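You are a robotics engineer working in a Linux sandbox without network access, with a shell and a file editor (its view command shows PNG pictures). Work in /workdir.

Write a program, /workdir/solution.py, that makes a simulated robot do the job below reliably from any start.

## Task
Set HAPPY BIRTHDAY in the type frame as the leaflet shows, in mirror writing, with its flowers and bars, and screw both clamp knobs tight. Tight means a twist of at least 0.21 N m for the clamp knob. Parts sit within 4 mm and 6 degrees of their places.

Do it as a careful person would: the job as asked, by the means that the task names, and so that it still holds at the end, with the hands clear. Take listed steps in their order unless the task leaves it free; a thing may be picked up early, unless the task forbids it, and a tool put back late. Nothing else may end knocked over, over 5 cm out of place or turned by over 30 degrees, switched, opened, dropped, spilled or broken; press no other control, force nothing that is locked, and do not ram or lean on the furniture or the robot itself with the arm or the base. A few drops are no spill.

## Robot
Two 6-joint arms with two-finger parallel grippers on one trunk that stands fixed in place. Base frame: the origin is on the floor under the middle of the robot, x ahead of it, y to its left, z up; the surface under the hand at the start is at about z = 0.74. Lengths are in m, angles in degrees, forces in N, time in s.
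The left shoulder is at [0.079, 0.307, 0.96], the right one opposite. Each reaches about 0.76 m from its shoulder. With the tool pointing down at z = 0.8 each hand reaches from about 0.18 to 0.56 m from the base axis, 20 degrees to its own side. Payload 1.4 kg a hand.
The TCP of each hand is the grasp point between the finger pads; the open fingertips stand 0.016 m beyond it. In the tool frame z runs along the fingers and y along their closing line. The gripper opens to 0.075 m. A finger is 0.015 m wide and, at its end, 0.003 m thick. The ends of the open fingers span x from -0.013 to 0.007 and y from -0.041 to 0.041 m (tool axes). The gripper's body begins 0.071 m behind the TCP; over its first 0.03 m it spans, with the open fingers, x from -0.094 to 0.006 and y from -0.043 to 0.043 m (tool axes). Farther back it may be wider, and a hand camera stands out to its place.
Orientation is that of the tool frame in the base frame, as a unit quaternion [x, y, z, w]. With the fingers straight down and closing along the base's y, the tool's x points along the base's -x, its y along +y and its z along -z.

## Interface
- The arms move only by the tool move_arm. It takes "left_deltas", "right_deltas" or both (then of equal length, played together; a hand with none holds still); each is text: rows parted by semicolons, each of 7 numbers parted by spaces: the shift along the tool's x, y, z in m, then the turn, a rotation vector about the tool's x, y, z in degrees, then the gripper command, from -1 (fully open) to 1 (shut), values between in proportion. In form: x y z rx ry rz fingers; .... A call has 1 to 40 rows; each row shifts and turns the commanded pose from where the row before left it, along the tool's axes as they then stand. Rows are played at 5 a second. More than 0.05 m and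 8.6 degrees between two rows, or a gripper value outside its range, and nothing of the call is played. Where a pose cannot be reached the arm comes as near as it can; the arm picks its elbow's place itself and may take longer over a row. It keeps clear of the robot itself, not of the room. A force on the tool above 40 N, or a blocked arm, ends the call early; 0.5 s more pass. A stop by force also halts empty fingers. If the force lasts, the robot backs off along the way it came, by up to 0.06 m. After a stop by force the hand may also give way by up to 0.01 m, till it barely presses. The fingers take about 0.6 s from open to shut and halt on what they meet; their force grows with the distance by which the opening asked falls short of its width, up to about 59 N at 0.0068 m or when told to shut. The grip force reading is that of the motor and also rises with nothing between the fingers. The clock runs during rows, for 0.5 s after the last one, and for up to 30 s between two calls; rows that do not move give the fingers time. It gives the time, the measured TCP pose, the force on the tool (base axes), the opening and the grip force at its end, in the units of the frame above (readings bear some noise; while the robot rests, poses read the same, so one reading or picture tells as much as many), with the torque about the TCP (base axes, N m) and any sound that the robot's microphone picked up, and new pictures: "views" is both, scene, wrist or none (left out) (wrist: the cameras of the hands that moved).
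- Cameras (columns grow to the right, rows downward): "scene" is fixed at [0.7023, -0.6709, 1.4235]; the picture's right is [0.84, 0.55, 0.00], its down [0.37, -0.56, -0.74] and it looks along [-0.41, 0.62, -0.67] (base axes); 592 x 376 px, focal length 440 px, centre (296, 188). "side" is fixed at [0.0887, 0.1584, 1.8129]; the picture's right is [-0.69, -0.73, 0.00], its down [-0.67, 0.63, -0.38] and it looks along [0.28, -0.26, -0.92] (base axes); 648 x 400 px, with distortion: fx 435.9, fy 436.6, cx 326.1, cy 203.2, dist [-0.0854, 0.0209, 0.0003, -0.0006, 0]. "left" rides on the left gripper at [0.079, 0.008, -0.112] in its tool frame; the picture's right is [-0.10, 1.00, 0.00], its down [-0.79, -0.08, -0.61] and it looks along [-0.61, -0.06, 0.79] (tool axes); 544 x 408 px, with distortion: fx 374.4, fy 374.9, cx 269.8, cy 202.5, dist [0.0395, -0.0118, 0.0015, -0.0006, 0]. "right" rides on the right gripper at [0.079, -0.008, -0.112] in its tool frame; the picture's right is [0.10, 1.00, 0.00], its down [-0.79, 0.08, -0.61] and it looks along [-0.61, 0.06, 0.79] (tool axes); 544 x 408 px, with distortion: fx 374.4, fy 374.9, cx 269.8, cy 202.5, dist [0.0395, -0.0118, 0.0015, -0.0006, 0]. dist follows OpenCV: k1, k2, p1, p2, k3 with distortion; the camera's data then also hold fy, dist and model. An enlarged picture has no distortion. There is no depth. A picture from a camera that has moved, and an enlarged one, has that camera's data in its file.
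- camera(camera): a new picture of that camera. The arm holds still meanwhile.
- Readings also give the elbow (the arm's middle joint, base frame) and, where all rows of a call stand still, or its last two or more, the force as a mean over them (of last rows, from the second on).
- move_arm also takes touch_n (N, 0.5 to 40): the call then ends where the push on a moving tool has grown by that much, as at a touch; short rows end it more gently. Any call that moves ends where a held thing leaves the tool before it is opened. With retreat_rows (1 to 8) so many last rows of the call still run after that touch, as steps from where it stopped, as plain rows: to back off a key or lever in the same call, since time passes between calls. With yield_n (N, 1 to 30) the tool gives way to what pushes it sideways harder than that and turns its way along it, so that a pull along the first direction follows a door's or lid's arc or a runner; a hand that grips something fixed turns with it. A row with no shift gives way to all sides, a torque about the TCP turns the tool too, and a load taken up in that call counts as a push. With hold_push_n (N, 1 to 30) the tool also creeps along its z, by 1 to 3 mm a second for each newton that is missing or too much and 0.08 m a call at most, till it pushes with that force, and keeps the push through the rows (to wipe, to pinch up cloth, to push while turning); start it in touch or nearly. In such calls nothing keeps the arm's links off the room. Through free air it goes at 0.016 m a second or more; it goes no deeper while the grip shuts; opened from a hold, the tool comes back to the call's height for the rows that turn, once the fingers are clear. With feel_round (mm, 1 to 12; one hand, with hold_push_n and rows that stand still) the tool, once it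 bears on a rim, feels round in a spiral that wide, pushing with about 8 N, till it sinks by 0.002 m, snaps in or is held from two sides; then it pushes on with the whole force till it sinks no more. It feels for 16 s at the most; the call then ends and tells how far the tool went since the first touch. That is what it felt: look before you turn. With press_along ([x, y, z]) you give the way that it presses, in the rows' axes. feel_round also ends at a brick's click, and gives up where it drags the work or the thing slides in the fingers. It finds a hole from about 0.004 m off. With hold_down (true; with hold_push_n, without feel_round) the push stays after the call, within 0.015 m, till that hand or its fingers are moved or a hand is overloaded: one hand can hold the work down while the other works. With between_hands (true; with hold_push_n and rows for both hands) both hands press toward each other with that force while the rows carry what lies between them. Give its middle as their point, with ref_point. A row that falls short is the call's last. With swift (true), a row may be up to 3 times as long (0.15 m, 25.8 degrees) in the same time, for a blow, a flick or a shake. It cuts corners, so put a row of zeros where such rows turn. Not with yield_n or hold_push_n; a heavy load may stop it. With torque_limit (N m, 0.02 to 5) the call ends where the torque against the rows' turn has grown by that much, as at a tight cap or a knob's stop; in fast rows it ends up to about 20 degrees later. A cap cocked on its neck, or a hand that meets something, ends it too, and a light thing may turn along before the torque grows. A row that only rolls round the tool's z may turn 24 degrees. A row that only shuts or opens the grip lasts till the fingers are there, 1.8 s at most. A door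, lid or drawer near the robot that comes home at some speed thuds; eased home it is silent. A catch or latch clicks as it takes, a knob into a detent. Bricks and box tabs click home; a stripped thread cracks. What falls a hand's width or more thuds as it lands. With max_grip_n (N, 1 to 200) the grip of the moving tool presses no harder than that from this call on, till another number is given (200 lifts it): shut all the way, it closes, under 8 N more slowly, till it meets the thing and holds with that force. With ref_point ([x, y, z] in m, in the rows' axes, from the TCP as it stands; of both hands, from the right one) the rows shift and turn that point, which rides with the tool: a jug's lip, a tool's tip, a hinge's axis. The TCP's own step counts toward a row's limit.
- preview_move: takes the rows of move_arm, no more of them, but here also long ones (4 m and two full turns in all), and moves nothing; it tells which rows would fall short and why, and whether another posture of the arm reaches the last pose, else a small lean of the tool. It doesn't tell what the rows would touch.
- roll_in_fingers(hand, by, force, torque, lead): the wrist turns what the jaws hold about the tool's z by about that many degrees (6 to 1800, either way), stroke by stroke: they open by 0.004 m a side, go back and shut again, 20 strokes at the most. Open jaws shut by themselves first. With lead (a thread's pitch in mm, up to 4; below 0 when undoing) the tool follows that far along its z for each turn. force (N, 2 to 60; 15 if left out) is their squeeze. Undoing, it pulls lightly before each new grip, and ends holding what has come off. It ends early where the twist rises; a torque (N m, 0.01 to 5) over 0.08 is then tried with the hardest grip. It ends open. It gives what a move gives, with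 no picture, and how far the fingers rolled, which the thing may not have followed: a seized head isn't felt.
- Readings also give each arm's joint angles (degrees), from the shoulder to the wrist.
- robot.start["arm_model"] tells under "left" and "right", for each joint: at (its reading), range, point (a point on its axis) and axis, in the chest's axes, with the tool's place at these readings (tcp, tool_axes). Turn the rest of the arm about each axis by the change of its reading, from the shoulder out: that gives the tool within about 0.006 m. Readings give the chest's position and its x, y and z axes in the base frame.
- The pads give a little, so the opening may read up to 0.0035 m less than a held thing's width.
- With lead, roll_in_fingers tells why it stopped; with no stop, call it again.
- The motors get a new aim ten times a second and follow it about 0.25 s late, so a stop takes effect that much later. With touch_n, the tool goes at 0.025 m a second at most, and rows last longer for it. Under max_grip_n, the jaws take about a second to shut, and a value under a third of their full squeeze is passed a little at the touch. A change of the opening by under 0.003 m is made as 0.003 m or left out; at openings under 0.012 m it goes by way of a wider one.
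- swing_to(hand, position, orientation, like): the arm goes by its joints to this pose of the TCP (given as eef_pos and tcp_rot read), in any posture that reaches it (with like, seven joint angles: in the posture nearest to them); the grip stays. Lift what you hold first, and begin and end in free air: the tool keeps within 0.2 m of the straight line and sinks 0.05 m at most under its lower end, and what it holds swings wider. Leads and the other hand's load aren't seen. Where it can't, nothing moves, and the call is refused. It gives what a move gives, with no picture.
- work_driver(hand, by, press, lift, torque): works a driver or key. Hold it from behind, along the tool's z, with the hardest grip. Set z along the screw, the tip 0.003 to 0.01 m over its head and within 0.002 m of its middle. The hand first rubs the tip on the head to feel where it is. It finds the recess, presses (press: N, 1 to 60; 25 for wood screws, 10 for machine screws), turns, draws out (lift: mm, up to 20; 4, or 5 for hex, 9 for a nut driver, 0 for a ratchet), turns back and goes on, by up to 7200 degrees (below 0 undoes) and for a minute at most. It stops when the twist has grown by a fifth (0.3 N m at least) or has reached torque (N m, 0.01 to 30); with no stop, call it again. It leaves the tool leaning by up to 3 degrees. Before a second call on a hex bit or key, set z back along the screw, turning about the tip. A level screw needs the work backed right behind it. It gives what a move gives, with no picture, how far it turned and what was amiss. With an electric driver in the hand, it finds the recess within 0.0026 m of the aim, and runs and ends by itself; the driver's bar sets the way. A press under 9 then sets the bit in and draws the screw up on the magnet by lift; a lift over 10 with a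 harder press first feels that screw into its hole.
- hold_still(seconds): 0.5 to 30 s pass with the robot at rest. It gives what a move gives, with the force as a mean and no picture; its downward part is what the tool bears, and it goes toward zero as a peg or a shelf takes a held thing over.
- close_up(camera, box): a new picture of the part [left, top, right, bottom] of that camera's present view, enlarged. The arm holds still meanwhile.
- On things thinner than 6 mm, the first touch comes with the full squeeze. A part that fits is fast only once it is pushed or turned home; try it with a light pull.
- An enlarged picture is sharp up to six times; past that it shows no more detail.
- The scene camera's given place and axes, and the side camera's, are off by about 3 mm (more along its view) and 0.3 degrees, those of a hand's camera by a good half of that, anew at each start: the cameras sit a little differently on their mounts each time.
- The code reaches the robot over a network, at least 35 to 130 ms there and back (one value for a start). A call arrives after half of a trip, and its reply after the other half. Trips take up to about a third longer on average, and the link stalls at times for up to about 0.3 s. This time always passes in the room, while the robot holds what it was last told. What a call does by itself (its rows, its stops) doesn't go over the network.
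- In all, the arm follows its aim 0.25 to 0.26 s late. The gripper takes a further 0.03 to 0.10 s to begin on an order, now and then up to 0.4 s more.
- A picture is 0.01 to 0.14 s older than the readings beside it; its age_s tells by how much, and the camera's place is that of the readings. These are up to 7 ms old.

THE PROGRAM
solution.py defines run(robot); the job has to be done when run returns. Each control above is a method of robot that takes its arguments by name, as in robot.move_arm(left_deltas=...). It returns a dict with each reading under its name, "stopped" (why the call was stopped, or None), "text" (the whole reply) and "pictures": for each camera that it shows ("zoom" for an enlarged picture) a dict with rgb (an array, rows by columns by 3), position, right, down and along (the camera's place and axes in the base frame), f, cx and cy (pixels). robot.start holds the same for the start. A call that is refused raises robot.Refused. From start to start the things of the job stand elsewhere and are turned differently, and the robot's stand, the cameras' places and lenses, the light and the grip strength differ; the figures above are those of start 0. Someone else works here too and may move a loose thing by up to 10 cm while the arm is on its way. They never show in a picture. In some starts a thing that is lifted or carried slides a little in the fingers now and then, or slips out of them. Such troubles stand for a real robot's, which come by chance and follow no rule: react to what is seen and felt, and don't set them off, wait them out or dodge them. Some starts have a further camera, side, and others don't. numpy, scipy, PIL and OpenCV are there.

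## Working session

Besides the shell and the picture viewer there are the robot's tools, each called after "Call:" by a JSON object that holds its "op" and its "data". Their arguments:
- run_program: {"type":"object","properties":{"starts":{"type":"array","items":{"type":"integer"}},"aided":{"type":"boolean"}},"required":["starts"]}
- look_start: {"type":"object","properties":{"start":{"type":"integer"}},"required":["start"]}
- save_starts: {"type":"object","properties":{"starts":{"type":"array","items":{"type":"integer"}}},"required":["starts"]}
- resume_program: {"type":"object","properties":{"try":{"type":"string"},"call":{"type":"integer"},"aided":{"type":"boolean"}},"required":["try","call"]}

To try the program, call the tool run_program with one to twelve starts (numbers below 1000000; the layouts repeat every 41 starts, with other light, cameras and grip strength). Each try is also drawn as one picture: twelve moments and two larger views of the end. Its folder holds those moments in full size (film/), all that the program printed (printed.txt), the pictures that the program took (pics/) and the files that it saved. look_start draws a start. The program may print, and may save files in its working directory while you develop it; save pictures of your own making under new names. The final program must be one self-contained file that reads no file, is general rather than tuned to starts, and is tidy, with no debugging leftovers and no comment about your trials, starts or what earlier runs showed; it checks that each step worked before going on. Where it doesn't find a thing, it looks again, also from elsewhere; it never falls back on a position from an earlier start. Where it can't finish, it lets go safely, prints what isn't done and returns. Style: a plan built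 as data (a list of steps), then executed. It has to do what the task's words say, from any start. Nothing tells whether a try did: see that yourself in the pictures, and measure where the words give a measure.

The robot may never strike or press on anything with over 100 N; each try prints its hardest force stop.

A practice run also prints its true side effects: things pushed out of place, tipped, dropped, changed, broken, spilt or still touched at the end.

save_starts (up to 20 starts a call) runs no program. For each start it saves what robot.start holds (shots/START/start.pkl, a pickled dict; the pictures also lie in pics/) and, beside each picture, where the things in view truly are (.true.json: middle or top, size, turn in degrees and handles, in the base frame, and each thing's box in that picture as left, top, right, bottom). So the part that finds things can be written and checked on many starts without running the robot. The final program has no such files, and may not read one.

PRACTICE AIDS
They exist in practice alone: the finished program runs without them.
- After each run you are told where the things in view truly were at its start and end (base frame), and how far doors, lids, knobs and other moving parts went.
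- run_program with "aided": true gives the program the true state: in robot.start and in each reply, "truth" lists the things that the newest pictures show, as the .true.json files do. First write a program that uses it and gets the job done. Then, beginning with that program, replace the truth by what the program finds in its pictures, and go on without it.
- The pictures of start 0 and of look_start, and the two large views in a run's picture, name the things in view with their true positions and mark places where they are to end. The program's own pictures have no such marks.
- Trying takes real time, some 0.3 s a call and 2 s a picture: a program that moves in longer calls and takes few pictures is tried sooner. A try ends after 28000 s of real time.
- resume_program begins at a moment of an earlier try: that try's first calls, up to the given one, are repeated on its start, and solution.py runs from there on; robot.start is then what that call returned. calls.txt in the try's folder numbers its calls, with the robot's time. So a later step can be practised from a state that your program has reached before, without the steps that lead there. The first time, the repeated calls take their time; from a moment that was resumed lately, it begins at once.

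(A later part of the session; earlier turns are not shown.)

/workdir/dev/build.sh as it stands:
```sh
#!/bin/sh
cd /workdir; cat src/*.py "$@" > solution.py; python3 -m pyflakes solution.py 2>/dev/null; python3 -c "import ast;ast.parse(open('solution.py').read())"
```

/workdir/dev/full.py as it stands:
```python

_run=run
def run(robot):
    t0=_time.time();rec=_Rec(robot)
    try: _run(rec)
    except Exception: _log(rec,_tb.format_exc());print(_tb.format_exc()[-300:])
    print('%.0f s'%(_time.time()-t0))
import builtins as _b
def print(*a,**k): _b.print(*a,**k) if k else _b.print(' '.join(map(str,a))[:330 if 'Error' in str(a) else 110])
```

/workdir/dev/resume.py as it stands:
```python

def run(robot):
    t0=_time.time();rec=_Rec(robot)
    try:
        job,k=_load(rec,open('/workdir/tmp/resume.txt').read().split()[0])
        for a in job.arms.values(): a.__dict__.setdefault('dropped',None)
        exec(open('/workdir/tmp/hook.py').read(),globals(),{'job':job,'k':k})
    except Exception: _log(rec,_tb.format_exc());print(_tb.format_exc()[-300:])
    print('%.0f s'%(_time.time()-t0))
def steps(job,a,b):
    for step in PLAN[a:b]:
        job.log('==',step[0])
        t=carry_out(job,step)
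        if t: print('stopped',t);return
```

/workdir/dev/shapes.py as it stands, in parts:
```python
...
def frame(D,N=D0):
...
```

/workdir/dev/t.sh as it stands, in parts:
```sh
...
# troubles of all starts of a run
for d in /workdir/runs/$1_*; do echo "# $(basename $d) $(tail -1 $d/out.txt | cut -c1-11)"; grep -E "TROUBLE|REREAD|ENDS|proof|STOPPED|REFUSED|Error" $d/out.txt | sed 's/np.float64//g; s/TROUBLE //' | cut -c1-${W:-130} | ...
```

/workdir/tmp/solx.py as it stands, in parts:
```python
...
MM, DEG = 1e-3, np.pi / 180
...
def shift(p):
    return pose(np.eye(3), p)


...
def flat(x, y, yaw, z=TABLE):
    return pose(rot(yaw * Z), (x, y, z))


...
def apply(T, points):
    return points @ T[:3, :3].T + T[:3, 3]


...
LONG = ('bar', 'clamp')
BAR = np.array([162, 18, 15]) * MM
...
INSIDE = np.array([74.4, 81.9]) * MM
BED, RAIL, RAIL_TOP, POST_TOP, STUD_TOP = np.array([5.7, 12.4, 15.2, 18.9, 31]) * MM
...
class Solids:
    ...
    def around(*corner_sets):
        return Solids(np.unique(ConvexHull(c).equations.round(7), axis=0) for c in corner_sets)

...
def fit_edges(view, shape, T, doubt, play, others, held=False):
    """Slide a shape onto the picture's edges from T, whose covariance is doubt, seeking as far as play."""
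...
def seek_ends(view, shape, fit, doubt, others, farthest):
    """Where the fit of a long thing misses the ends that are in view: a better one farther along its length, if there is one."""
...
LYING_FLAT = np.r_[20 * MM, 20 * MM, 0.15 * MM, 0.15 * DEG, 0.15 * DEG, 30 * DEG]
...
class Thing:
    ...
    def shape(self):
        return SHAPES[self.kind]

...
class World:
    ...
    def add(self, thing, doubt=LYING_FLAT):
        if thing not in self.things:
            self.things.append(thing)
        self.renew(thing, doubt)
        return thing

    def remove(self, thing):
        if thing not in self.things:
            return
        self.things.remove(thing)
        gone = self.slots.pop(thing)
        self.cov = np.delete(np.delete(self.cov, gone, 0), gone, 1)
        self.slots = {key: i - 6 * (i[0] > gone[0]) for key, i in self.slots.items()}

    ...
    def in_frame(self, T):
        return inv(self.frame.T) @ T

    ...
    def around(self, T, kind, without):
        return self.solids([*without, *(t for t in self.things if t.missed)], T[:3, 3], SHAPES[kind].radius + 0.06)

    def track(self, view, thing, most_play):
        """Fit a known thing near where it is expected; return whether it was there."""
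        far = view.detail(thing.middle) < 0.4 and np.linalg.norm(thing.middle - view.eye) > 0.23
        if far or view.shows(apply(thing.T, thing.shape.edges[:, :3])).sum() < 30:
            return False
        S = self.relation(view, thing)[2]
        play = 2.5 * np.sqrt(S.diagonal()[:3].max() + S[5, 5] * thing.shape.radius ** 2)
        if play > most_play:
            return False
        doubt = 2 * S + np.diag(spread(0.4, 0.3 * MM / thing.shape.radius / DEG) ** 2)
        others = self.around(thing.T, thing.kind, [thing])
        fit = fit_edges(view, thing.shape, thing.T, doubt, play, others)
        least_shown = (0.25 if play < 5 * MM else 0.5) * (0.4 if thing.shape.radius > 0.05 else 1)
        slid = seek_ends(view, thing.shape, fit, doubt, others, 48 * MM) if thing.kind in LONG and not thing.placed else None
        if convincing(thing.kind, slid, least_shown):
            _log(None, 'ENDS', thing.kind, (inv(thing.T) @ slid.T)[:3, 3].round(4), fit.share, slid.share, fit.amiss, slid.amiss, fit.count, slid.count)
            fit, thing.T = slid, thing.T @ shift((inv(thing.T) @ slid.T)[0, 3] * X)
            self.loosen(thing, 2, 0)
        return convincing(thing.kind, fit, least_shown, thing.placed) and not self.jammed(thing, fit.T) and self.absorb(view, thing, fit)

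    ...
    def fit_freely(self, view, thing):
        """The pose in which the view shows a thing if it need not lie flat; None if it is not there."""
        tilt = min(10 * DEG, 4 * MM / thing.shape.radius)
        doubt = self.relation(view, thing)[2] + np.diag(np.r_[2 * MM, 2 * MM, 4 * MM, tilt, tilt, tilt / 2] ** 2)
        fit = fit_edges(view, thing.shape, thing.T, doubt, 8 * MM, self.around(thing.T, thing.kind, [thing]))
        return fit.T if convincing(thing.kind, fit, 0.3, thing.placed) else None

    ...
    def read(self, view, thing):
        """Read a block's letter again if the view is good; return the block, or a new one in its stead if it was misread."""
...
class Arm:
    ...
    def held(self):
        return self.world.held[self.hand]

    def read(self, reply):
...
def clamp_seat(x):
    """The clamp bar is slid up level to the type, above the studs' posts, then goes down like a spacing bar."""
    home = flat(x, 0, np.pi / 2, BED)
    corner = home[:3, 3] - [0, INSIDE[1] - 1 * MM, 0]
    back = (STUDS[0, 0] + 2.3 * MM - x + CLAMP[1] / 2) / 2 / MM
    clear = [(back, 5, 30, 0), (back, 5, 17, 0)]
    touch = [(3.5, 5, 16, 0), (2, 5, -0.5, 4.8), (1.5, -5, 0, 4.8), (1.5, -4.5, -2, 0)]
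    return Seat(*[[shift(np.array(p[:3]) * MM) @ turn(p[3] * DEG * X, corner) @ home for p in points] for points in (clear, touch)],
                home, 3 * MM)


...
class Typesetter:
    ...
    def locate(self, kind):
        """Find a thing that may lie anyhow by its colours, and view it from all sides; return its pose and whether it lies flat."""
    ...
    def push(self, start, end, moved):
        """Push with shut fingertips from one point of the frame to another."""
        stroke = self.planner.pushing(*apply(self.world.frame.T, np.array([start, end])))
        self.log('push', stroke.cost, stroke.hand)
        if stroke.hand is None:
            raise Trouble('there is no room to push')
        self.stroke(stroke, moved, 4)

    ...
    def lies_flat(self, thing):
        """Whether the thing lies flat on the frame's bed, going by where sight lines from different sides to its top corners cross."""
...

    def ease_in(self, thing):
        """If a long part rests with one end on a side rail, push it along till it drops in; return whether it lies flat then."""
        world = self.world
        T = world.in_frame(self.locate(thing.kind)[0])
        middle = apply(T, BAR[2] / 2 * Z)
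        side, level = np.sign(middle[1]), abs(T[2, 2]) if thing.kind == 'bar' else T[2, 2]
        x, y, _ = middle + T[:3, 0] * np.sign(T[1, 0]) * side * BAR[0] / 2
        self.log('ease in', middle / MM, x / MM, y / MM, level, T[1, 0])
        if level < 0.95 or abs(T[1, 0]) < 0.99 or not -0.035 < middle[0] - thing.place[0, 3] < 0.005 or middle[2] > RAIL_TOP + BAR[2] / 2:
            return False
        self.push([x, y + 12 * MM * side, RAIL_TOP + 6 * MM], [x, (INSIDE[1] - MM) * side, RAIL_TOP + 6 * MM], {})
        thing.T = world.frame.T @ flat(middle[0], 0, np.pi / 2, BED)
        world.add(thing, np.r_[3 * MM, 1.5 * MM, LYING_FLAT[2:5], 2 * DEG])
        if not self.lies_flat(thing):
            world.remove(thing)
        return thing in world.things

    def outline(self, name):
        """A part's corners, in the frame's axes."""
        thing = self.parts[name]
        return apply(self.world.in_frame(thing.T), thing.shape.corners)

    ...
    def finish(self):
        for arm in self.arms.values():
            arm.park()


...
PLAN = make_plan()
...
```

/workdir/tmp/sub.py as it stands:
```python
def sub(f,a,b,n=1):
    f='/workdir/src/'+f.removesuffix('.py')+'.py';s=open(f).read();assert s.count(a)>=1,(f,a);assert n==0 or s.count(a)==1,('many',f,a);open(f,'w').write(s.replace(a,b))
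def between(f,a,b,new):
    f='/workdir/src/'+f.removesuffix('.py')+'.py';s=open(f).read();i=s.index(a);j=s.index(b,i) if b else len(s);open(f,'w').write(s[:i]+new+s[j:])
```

View /workdir/tmp/a.png

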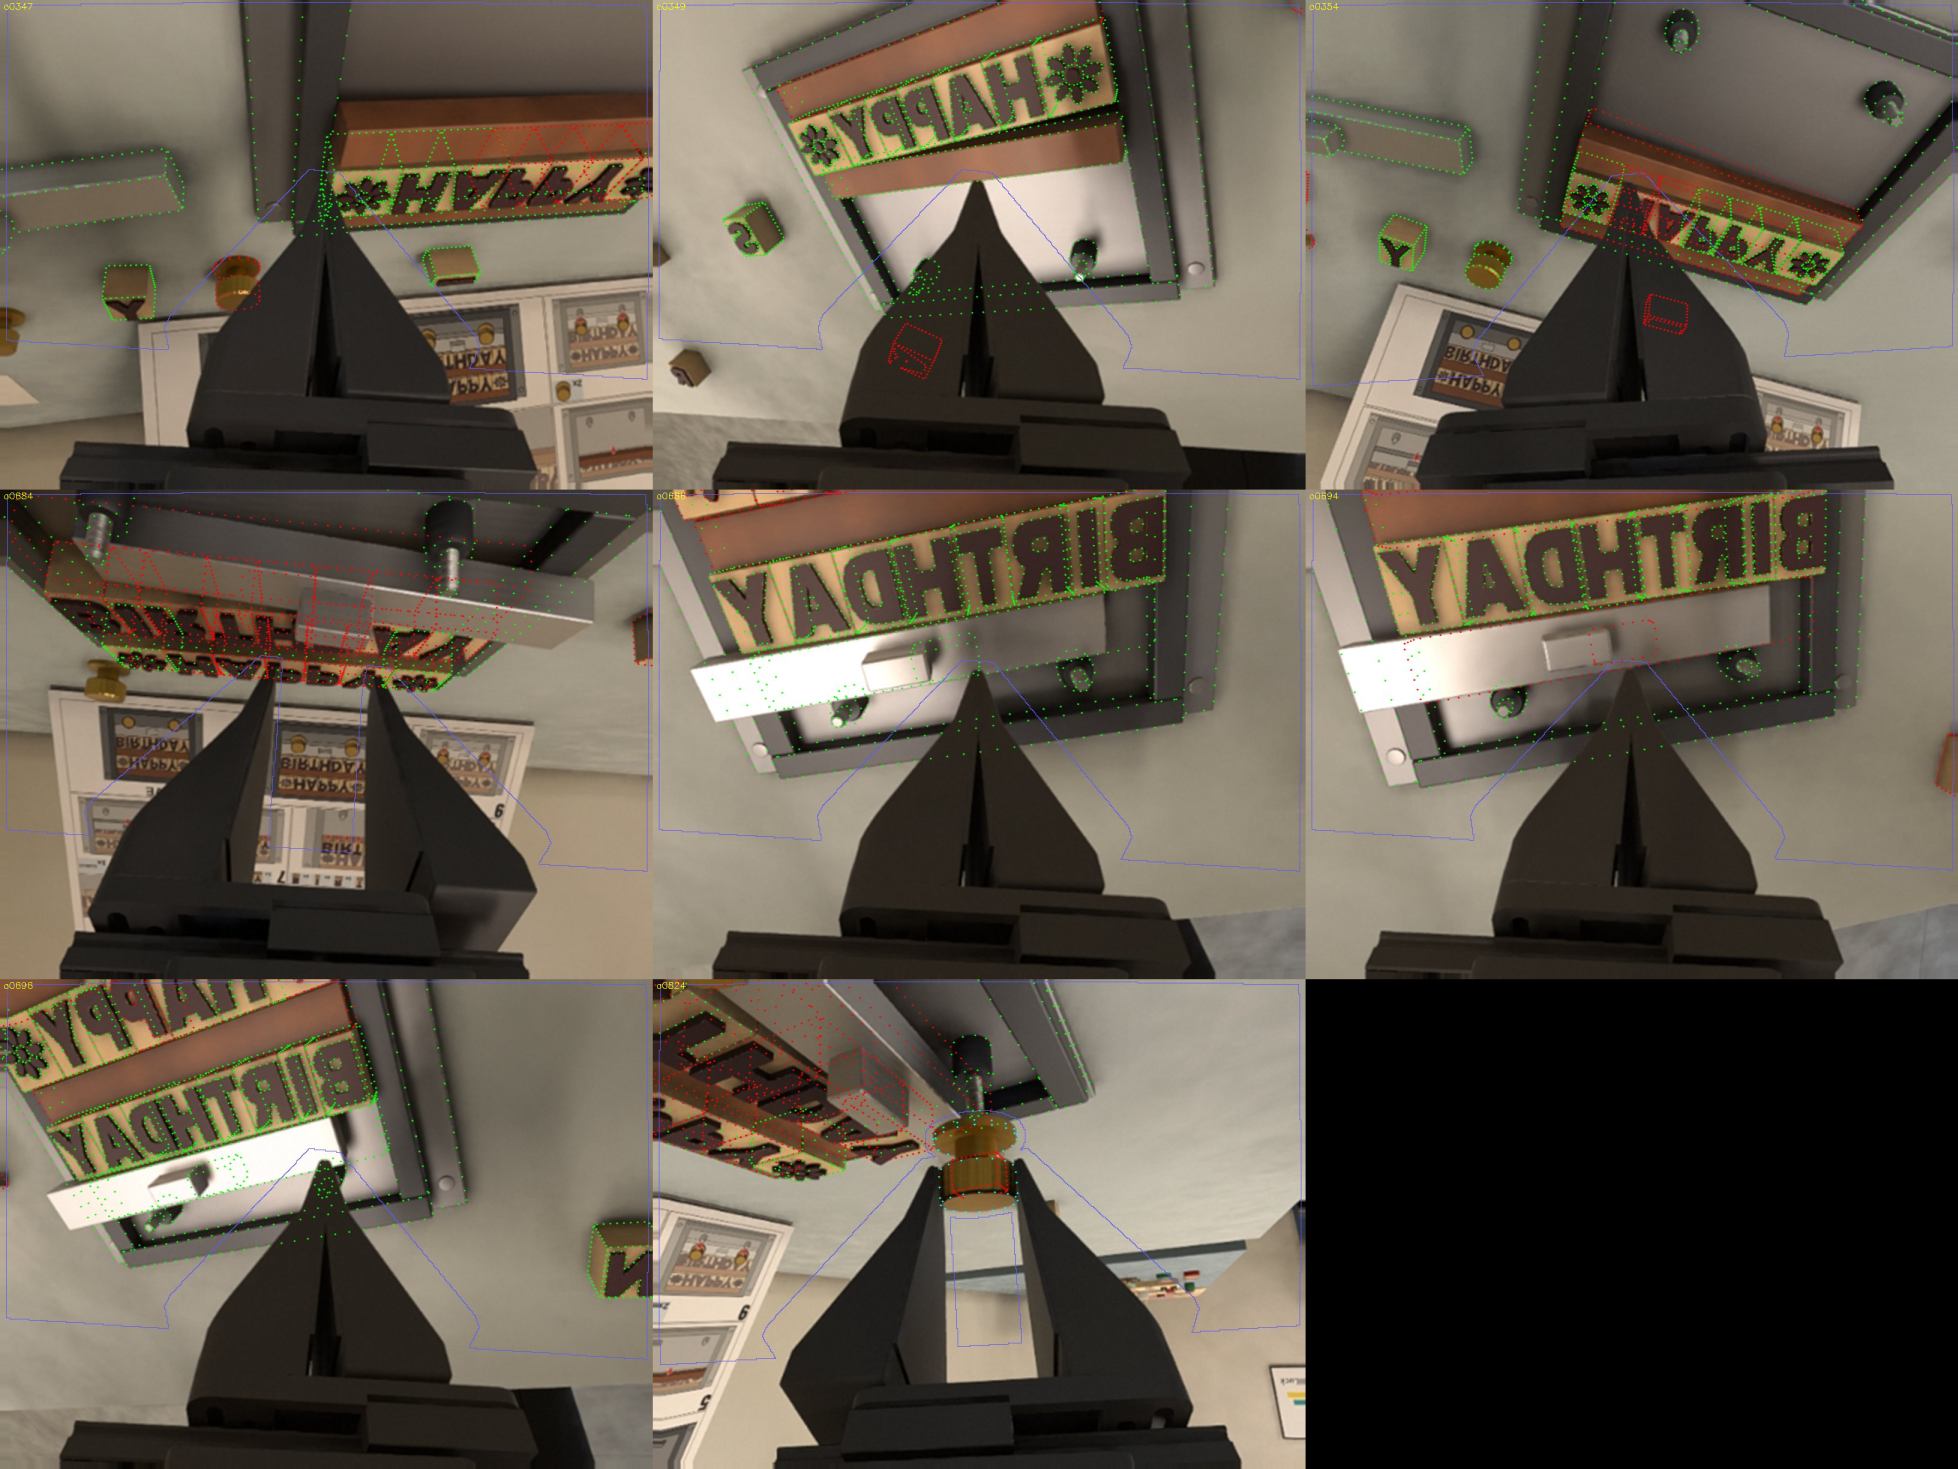

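```bash
cd /workdir; cat > tmp/e66.py <<'E'
from sub import *
between('g_job','    def ease_in(self, thing):','    def outline(self, name):','''    def ease_in(self, thing):
        """If a long part rests with one end on a side rail, push it along and then square till it drops in; return whether it did."""
        world, place = self.world, thing.place[0, 3]
        T = world.in_frame(self.locate(thing.kind)[0])
        middle = apply(T, BAR[2] / 2 * Z)
        side, level = np.sign(middle[1] + 9 * T[2, 0] * T[1, 0]), abs(T[2, 2]) if thing.kind == 'bar' else T[2, 2]
        x, y, _ = middle + T[:3, 0] * np.sign(T[1, 0]) * side * BAR[0] / 2
        self.log('ease in', middle / MM, x / MM, y / MM, level, T[1, 0])
        if level < 0.95 or abs(T[1, 0]) < 0.99 or not -0.035 < middle[0] - place < 0.005 or middle[2] > RAIL_TOP + BAR[2] / 2:
            return False
        face, height = thing.shape.corners[:, 1].max(), RAIL_TOP + 4 * MM
        self.push([x, y + 12 * MM * side, height + 2 * MM], [x, (INSIDE[1] - MM) * side, height + 2 * MM], {})
        self.push([x - face - 0.017, 0.071 * side, height], [place - face + 2 * MM, 0.071 * side, height], {})
        thing.T = world.frame.T @ flat((place + middle[0]) / 2, 0, np.pi / 2, BED)
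        world.add(thing, np.r_[2 * MM + abs(place - middle[0]) / 3, 1.5 * MM, LYING_FLAT[2:5], 3 * DEG])
        if not self.lies_flat(thing):
            world.remove(thing)
        return thing in world.things

''')
sub('d_world','''        fit = fit_edges(view, thing.shape, thing.T, doubt, 8 * MM, self.around(thing.T, thing.kind, [thing]))
''','''        others = self.around(thing.T, thing.kind, [thing])
        fit = fit_edges(view, thing.shape, thing.T, doubt, 8 * MM, others)
        if thing.kind in LONG:
            fit = seek_ends(view, thing.shape, fit, doubt, others, 24 * MM) or fit
''')
sub('f_plan','''                home, 3 * MM)
''','''                home, 3 * MM, hang=3.5 * MM)
''')
E
cd tmp; python3 e66.py; cd ..; cat > tmp/hook.py <<'E'
def go(job,k):
    for a in job.arms.values(): a.read(job.robot.hold_still(seconds=0.5))
    lower=Typesetter.lower;todo={'bar':-9*MM,'clamp':16*MM}
    def lower2(self,arm,seat,*a):
        if arm.held.placed and arm.held.kind in todo:
            d=shift(todo.pop(arm.held.kind)*Y)
            seat.clear,seat.touch=[d@T for T in seat.clear],[d@T for T in seat.touch]
            seat.hang=1
        return lower(self,arm,seat,*a)
    Typesetter.lower=lower2
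    steps(job,k,[s[0] for s in PLAN].index('lay the clamp bar')+1)
    job.finish()
go(job,k)
E
sh dev/build.sh dev/rec.py dev/ckpt.py dev/drop.py dev/resume.py
```

```text
(no output)
```

Call:
{"op": "resume_program", "data": {"try": "047_start57", "call": 280}}

```text
start 57: the program ran to its end; ended at 1514 s after 523 calls; force stops 0; side effects: none; picture: runs/049_start57/film.png
truly, at the start (base frame, m): flower type block middle [0.417, -0.278, 0.752], turned -39.0 degrees; letter h type block middle [0.394, -0.17, 0.752], turned -17.0 degrees; letter a type block middle [0.277, 0.112, 0.752], turned 92.0 degrees; letter p type block middle [0.282, -0.098, 0.752], turned 150.0 degrees; letter p type block middle [0.344, -0.152, 0.752], turned 3.0 degrees; letter y type block middle [0.342, 0.391, 0.752], turned 157.0 degrees; flower type block middle [0.315, 0.262, 0.752], turned 125.0 degrees; letter b type block middle [0.404, 0.488, 0.752], turned 22.0 degrees; letter i type block middle [0.61, 0.111, 0.752], turned -180.0 degrees; letter r type block middle [0.326, 0.472, 0.752], turned -105.0 degrees; letter t type block middle [0.324, -0.233, 0.752], turned 149.0 degrees; letter h type block middle [0.577, 0.282, 0.752], turned 160.0 degrees; letter d type block middle [0.59, -0.167, 0.752], turned 76.0 degrees; letter a type block middle [0.343, 0.19, 0.752], turned 143.0 degrees; letter y type block middle [0.612, -0.089, 0.752], turned 84.0 degrees; spacing bar middle [0.365, 0.336, 0.747], turned 180.0 degrees
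truly, at the end (base frame, m): flower type block middle [0.508, 0.166, 0.758], turned 90.0 degrees; letter h type block middle [0.46, 0.101, 0.758], turned 90.0 degrees; letter a type block middle [0.508, 0.079, 0.758], turned -90.0 degrees; letter p type block middle [0.508, 0.12, 0.758], turned -90.0 degrees; letter p type block middle [0.508, 0.101, 0.758], turned -90.0 degrees; letter y type block middle [0.508, 0.141, 0.758], turned -90.0 degrees; flower type block middle [0.508, 0.032, 0.758], turned 90.0 degrees; letter b type block middle [0.46, 0.028, 0.758], turned -90.0 degrees; letter i type block middle [0.46, 0.044, 0.758], turned 90.0 degrees; letter r type block middle [0.46, 0.061, 0.758], turned -90.0 degrees; letter t type block middle [0.46, 0.081, 0.758], turned -90.0 degrees; letter h type block middle [0.508, 0.056, 0.758], turned 90.0 degrees; letter d type block middle [0.46, 0.123, 0.758], turned -90.0 degrees; letter a type block middle [0.46, 0.145, 0.758], turned -90.0 degrees; letter y type block middle [0.46, 0.169, 0.758], turned -90.0 degrees; spacing bar middle [0.484, 0.1, 0.753], turned 90.0 degrees
1049 s
```

```bash
cd /workdir; grep -E "ease in|inspected|push|stroke|TROUBLE|ENDS|== lay|== close" runs/049_start57/out.txt | head -50 | cut -c1-140| sed 's/np.float64//g'
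```

```text
 282   480 == lay spacing bar 2
 319   544   inspected 2.1 0.0 [-2.7 -4.9 -1.4]
 321   547   inspected 17.0 0.69 [-2.7 -5.  -1.4]
 323   554   inspected 11.2 0.94 [-2.7 -5.  -1.4]
 325   557   inspected 7.3 0.92 [-2.3 -5.5 -1.1]
 335   588 ease in [ 14.964 -13.584  18.125] 12.513713438566574 -94.4005571103805 0.9846030070436119 0.9977297045699066
 335   588 push 0.23202704658343046 right
 340   607   stroke from [ 0.4 -0.3 -0.8  0.5 -0.4 -0. ]
 341   610   stroked [ 1.5 -1.8  0.4 -0.2 -0.5 -0.2]
 344   613 push 0.09367535167693315 left
 348   626   stroke from [-0.6 -0.9 -0.4 -0.1  0.2 -0.1]
 349   629   stroked [-3.4 -0.7 -0.8 -0.1  0.8 -0.1]
 354   638   inspected -0.3 0.0 [-0.4 -0.5  0.1]
 357   649   inspected -0.3 0.76 [-0.1 -0.5  0.1]
 357   649 == close up the first row
   0     0 ENDS clamp [-0.001 -0.002 -0.   ] 0.7887323943661971 0.9142857142857143 0.65 0.25 56 64
 588  1016   inspected 1.5 0.0 [-0.3  0.3 -0.3]
 591  1028   inspected 0.5 0.92 [-0.3  0.4 -0.3]
 591  1028 == close up the second row
 591  1028 == lay the clamp bar
 620  1081   inspected -2.8 0.0 [-0.9  3.7 -0.2]
 622  1084   inspected 21.4 0.45 [-0.9  3.7 -0.2]
 624  1091   inspected 14.2 0.95 [-0.9  3.7 -0.2]
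 626  1095   inspected 12.4 0.89 [-0.9  3.7 -0.2]
 637  1131 ease in [-33.773  16.394  18.809] -33.872611230867435 97.19415818962196 -0.9971791980430198 -0.9975376833870362
 637  1131 TROUBLE lay the clamp bar the clamp does not lie flat in the frame 
 662  1208 TROUBLE lay the clamp bar the hand does not get to the clamp 
 688  1276 TROUBLE lay the clamp bar the hand does not get to the clamp 
 763  1452 TROUBLE lay the clamp bar the clamp does not get to its place 
 800  1500   inspected -0.6 0.0 [-0.9 -0.7 -0.1]
 802  1507   inspected -0.0 0.71 [-0.8 -0.8 -0.2]
```

```bash
cd /workdir; cat > tmp/e67.py <<'E'
from sub import *
sub('g_job','''        side, level = np.sign(middle[1] + 9 * T[2, 0] * T[1, 0]), abs(T[2, 2]) if thing.kind == 'bar' else T[2, 2]
''','''        side = np.sign(middle[1] + 0.1 * T[2, 0] * T[1, 0])
''')
sub('g_job',"x / MM, y / MM, level, T[1, 0])","x / MM, y / MM, T[2, 2], T[1, 0])")
sub('g_job',"if level < 0.95 or abs","if abs(T[2, 2]) < 0.95 or abs")
E
cd tmp; python3 e67.py; cd ..; sh dev/build.sh dev/rec.py dev/ckpt.py dev/full.py
```

```text
(no output)
```

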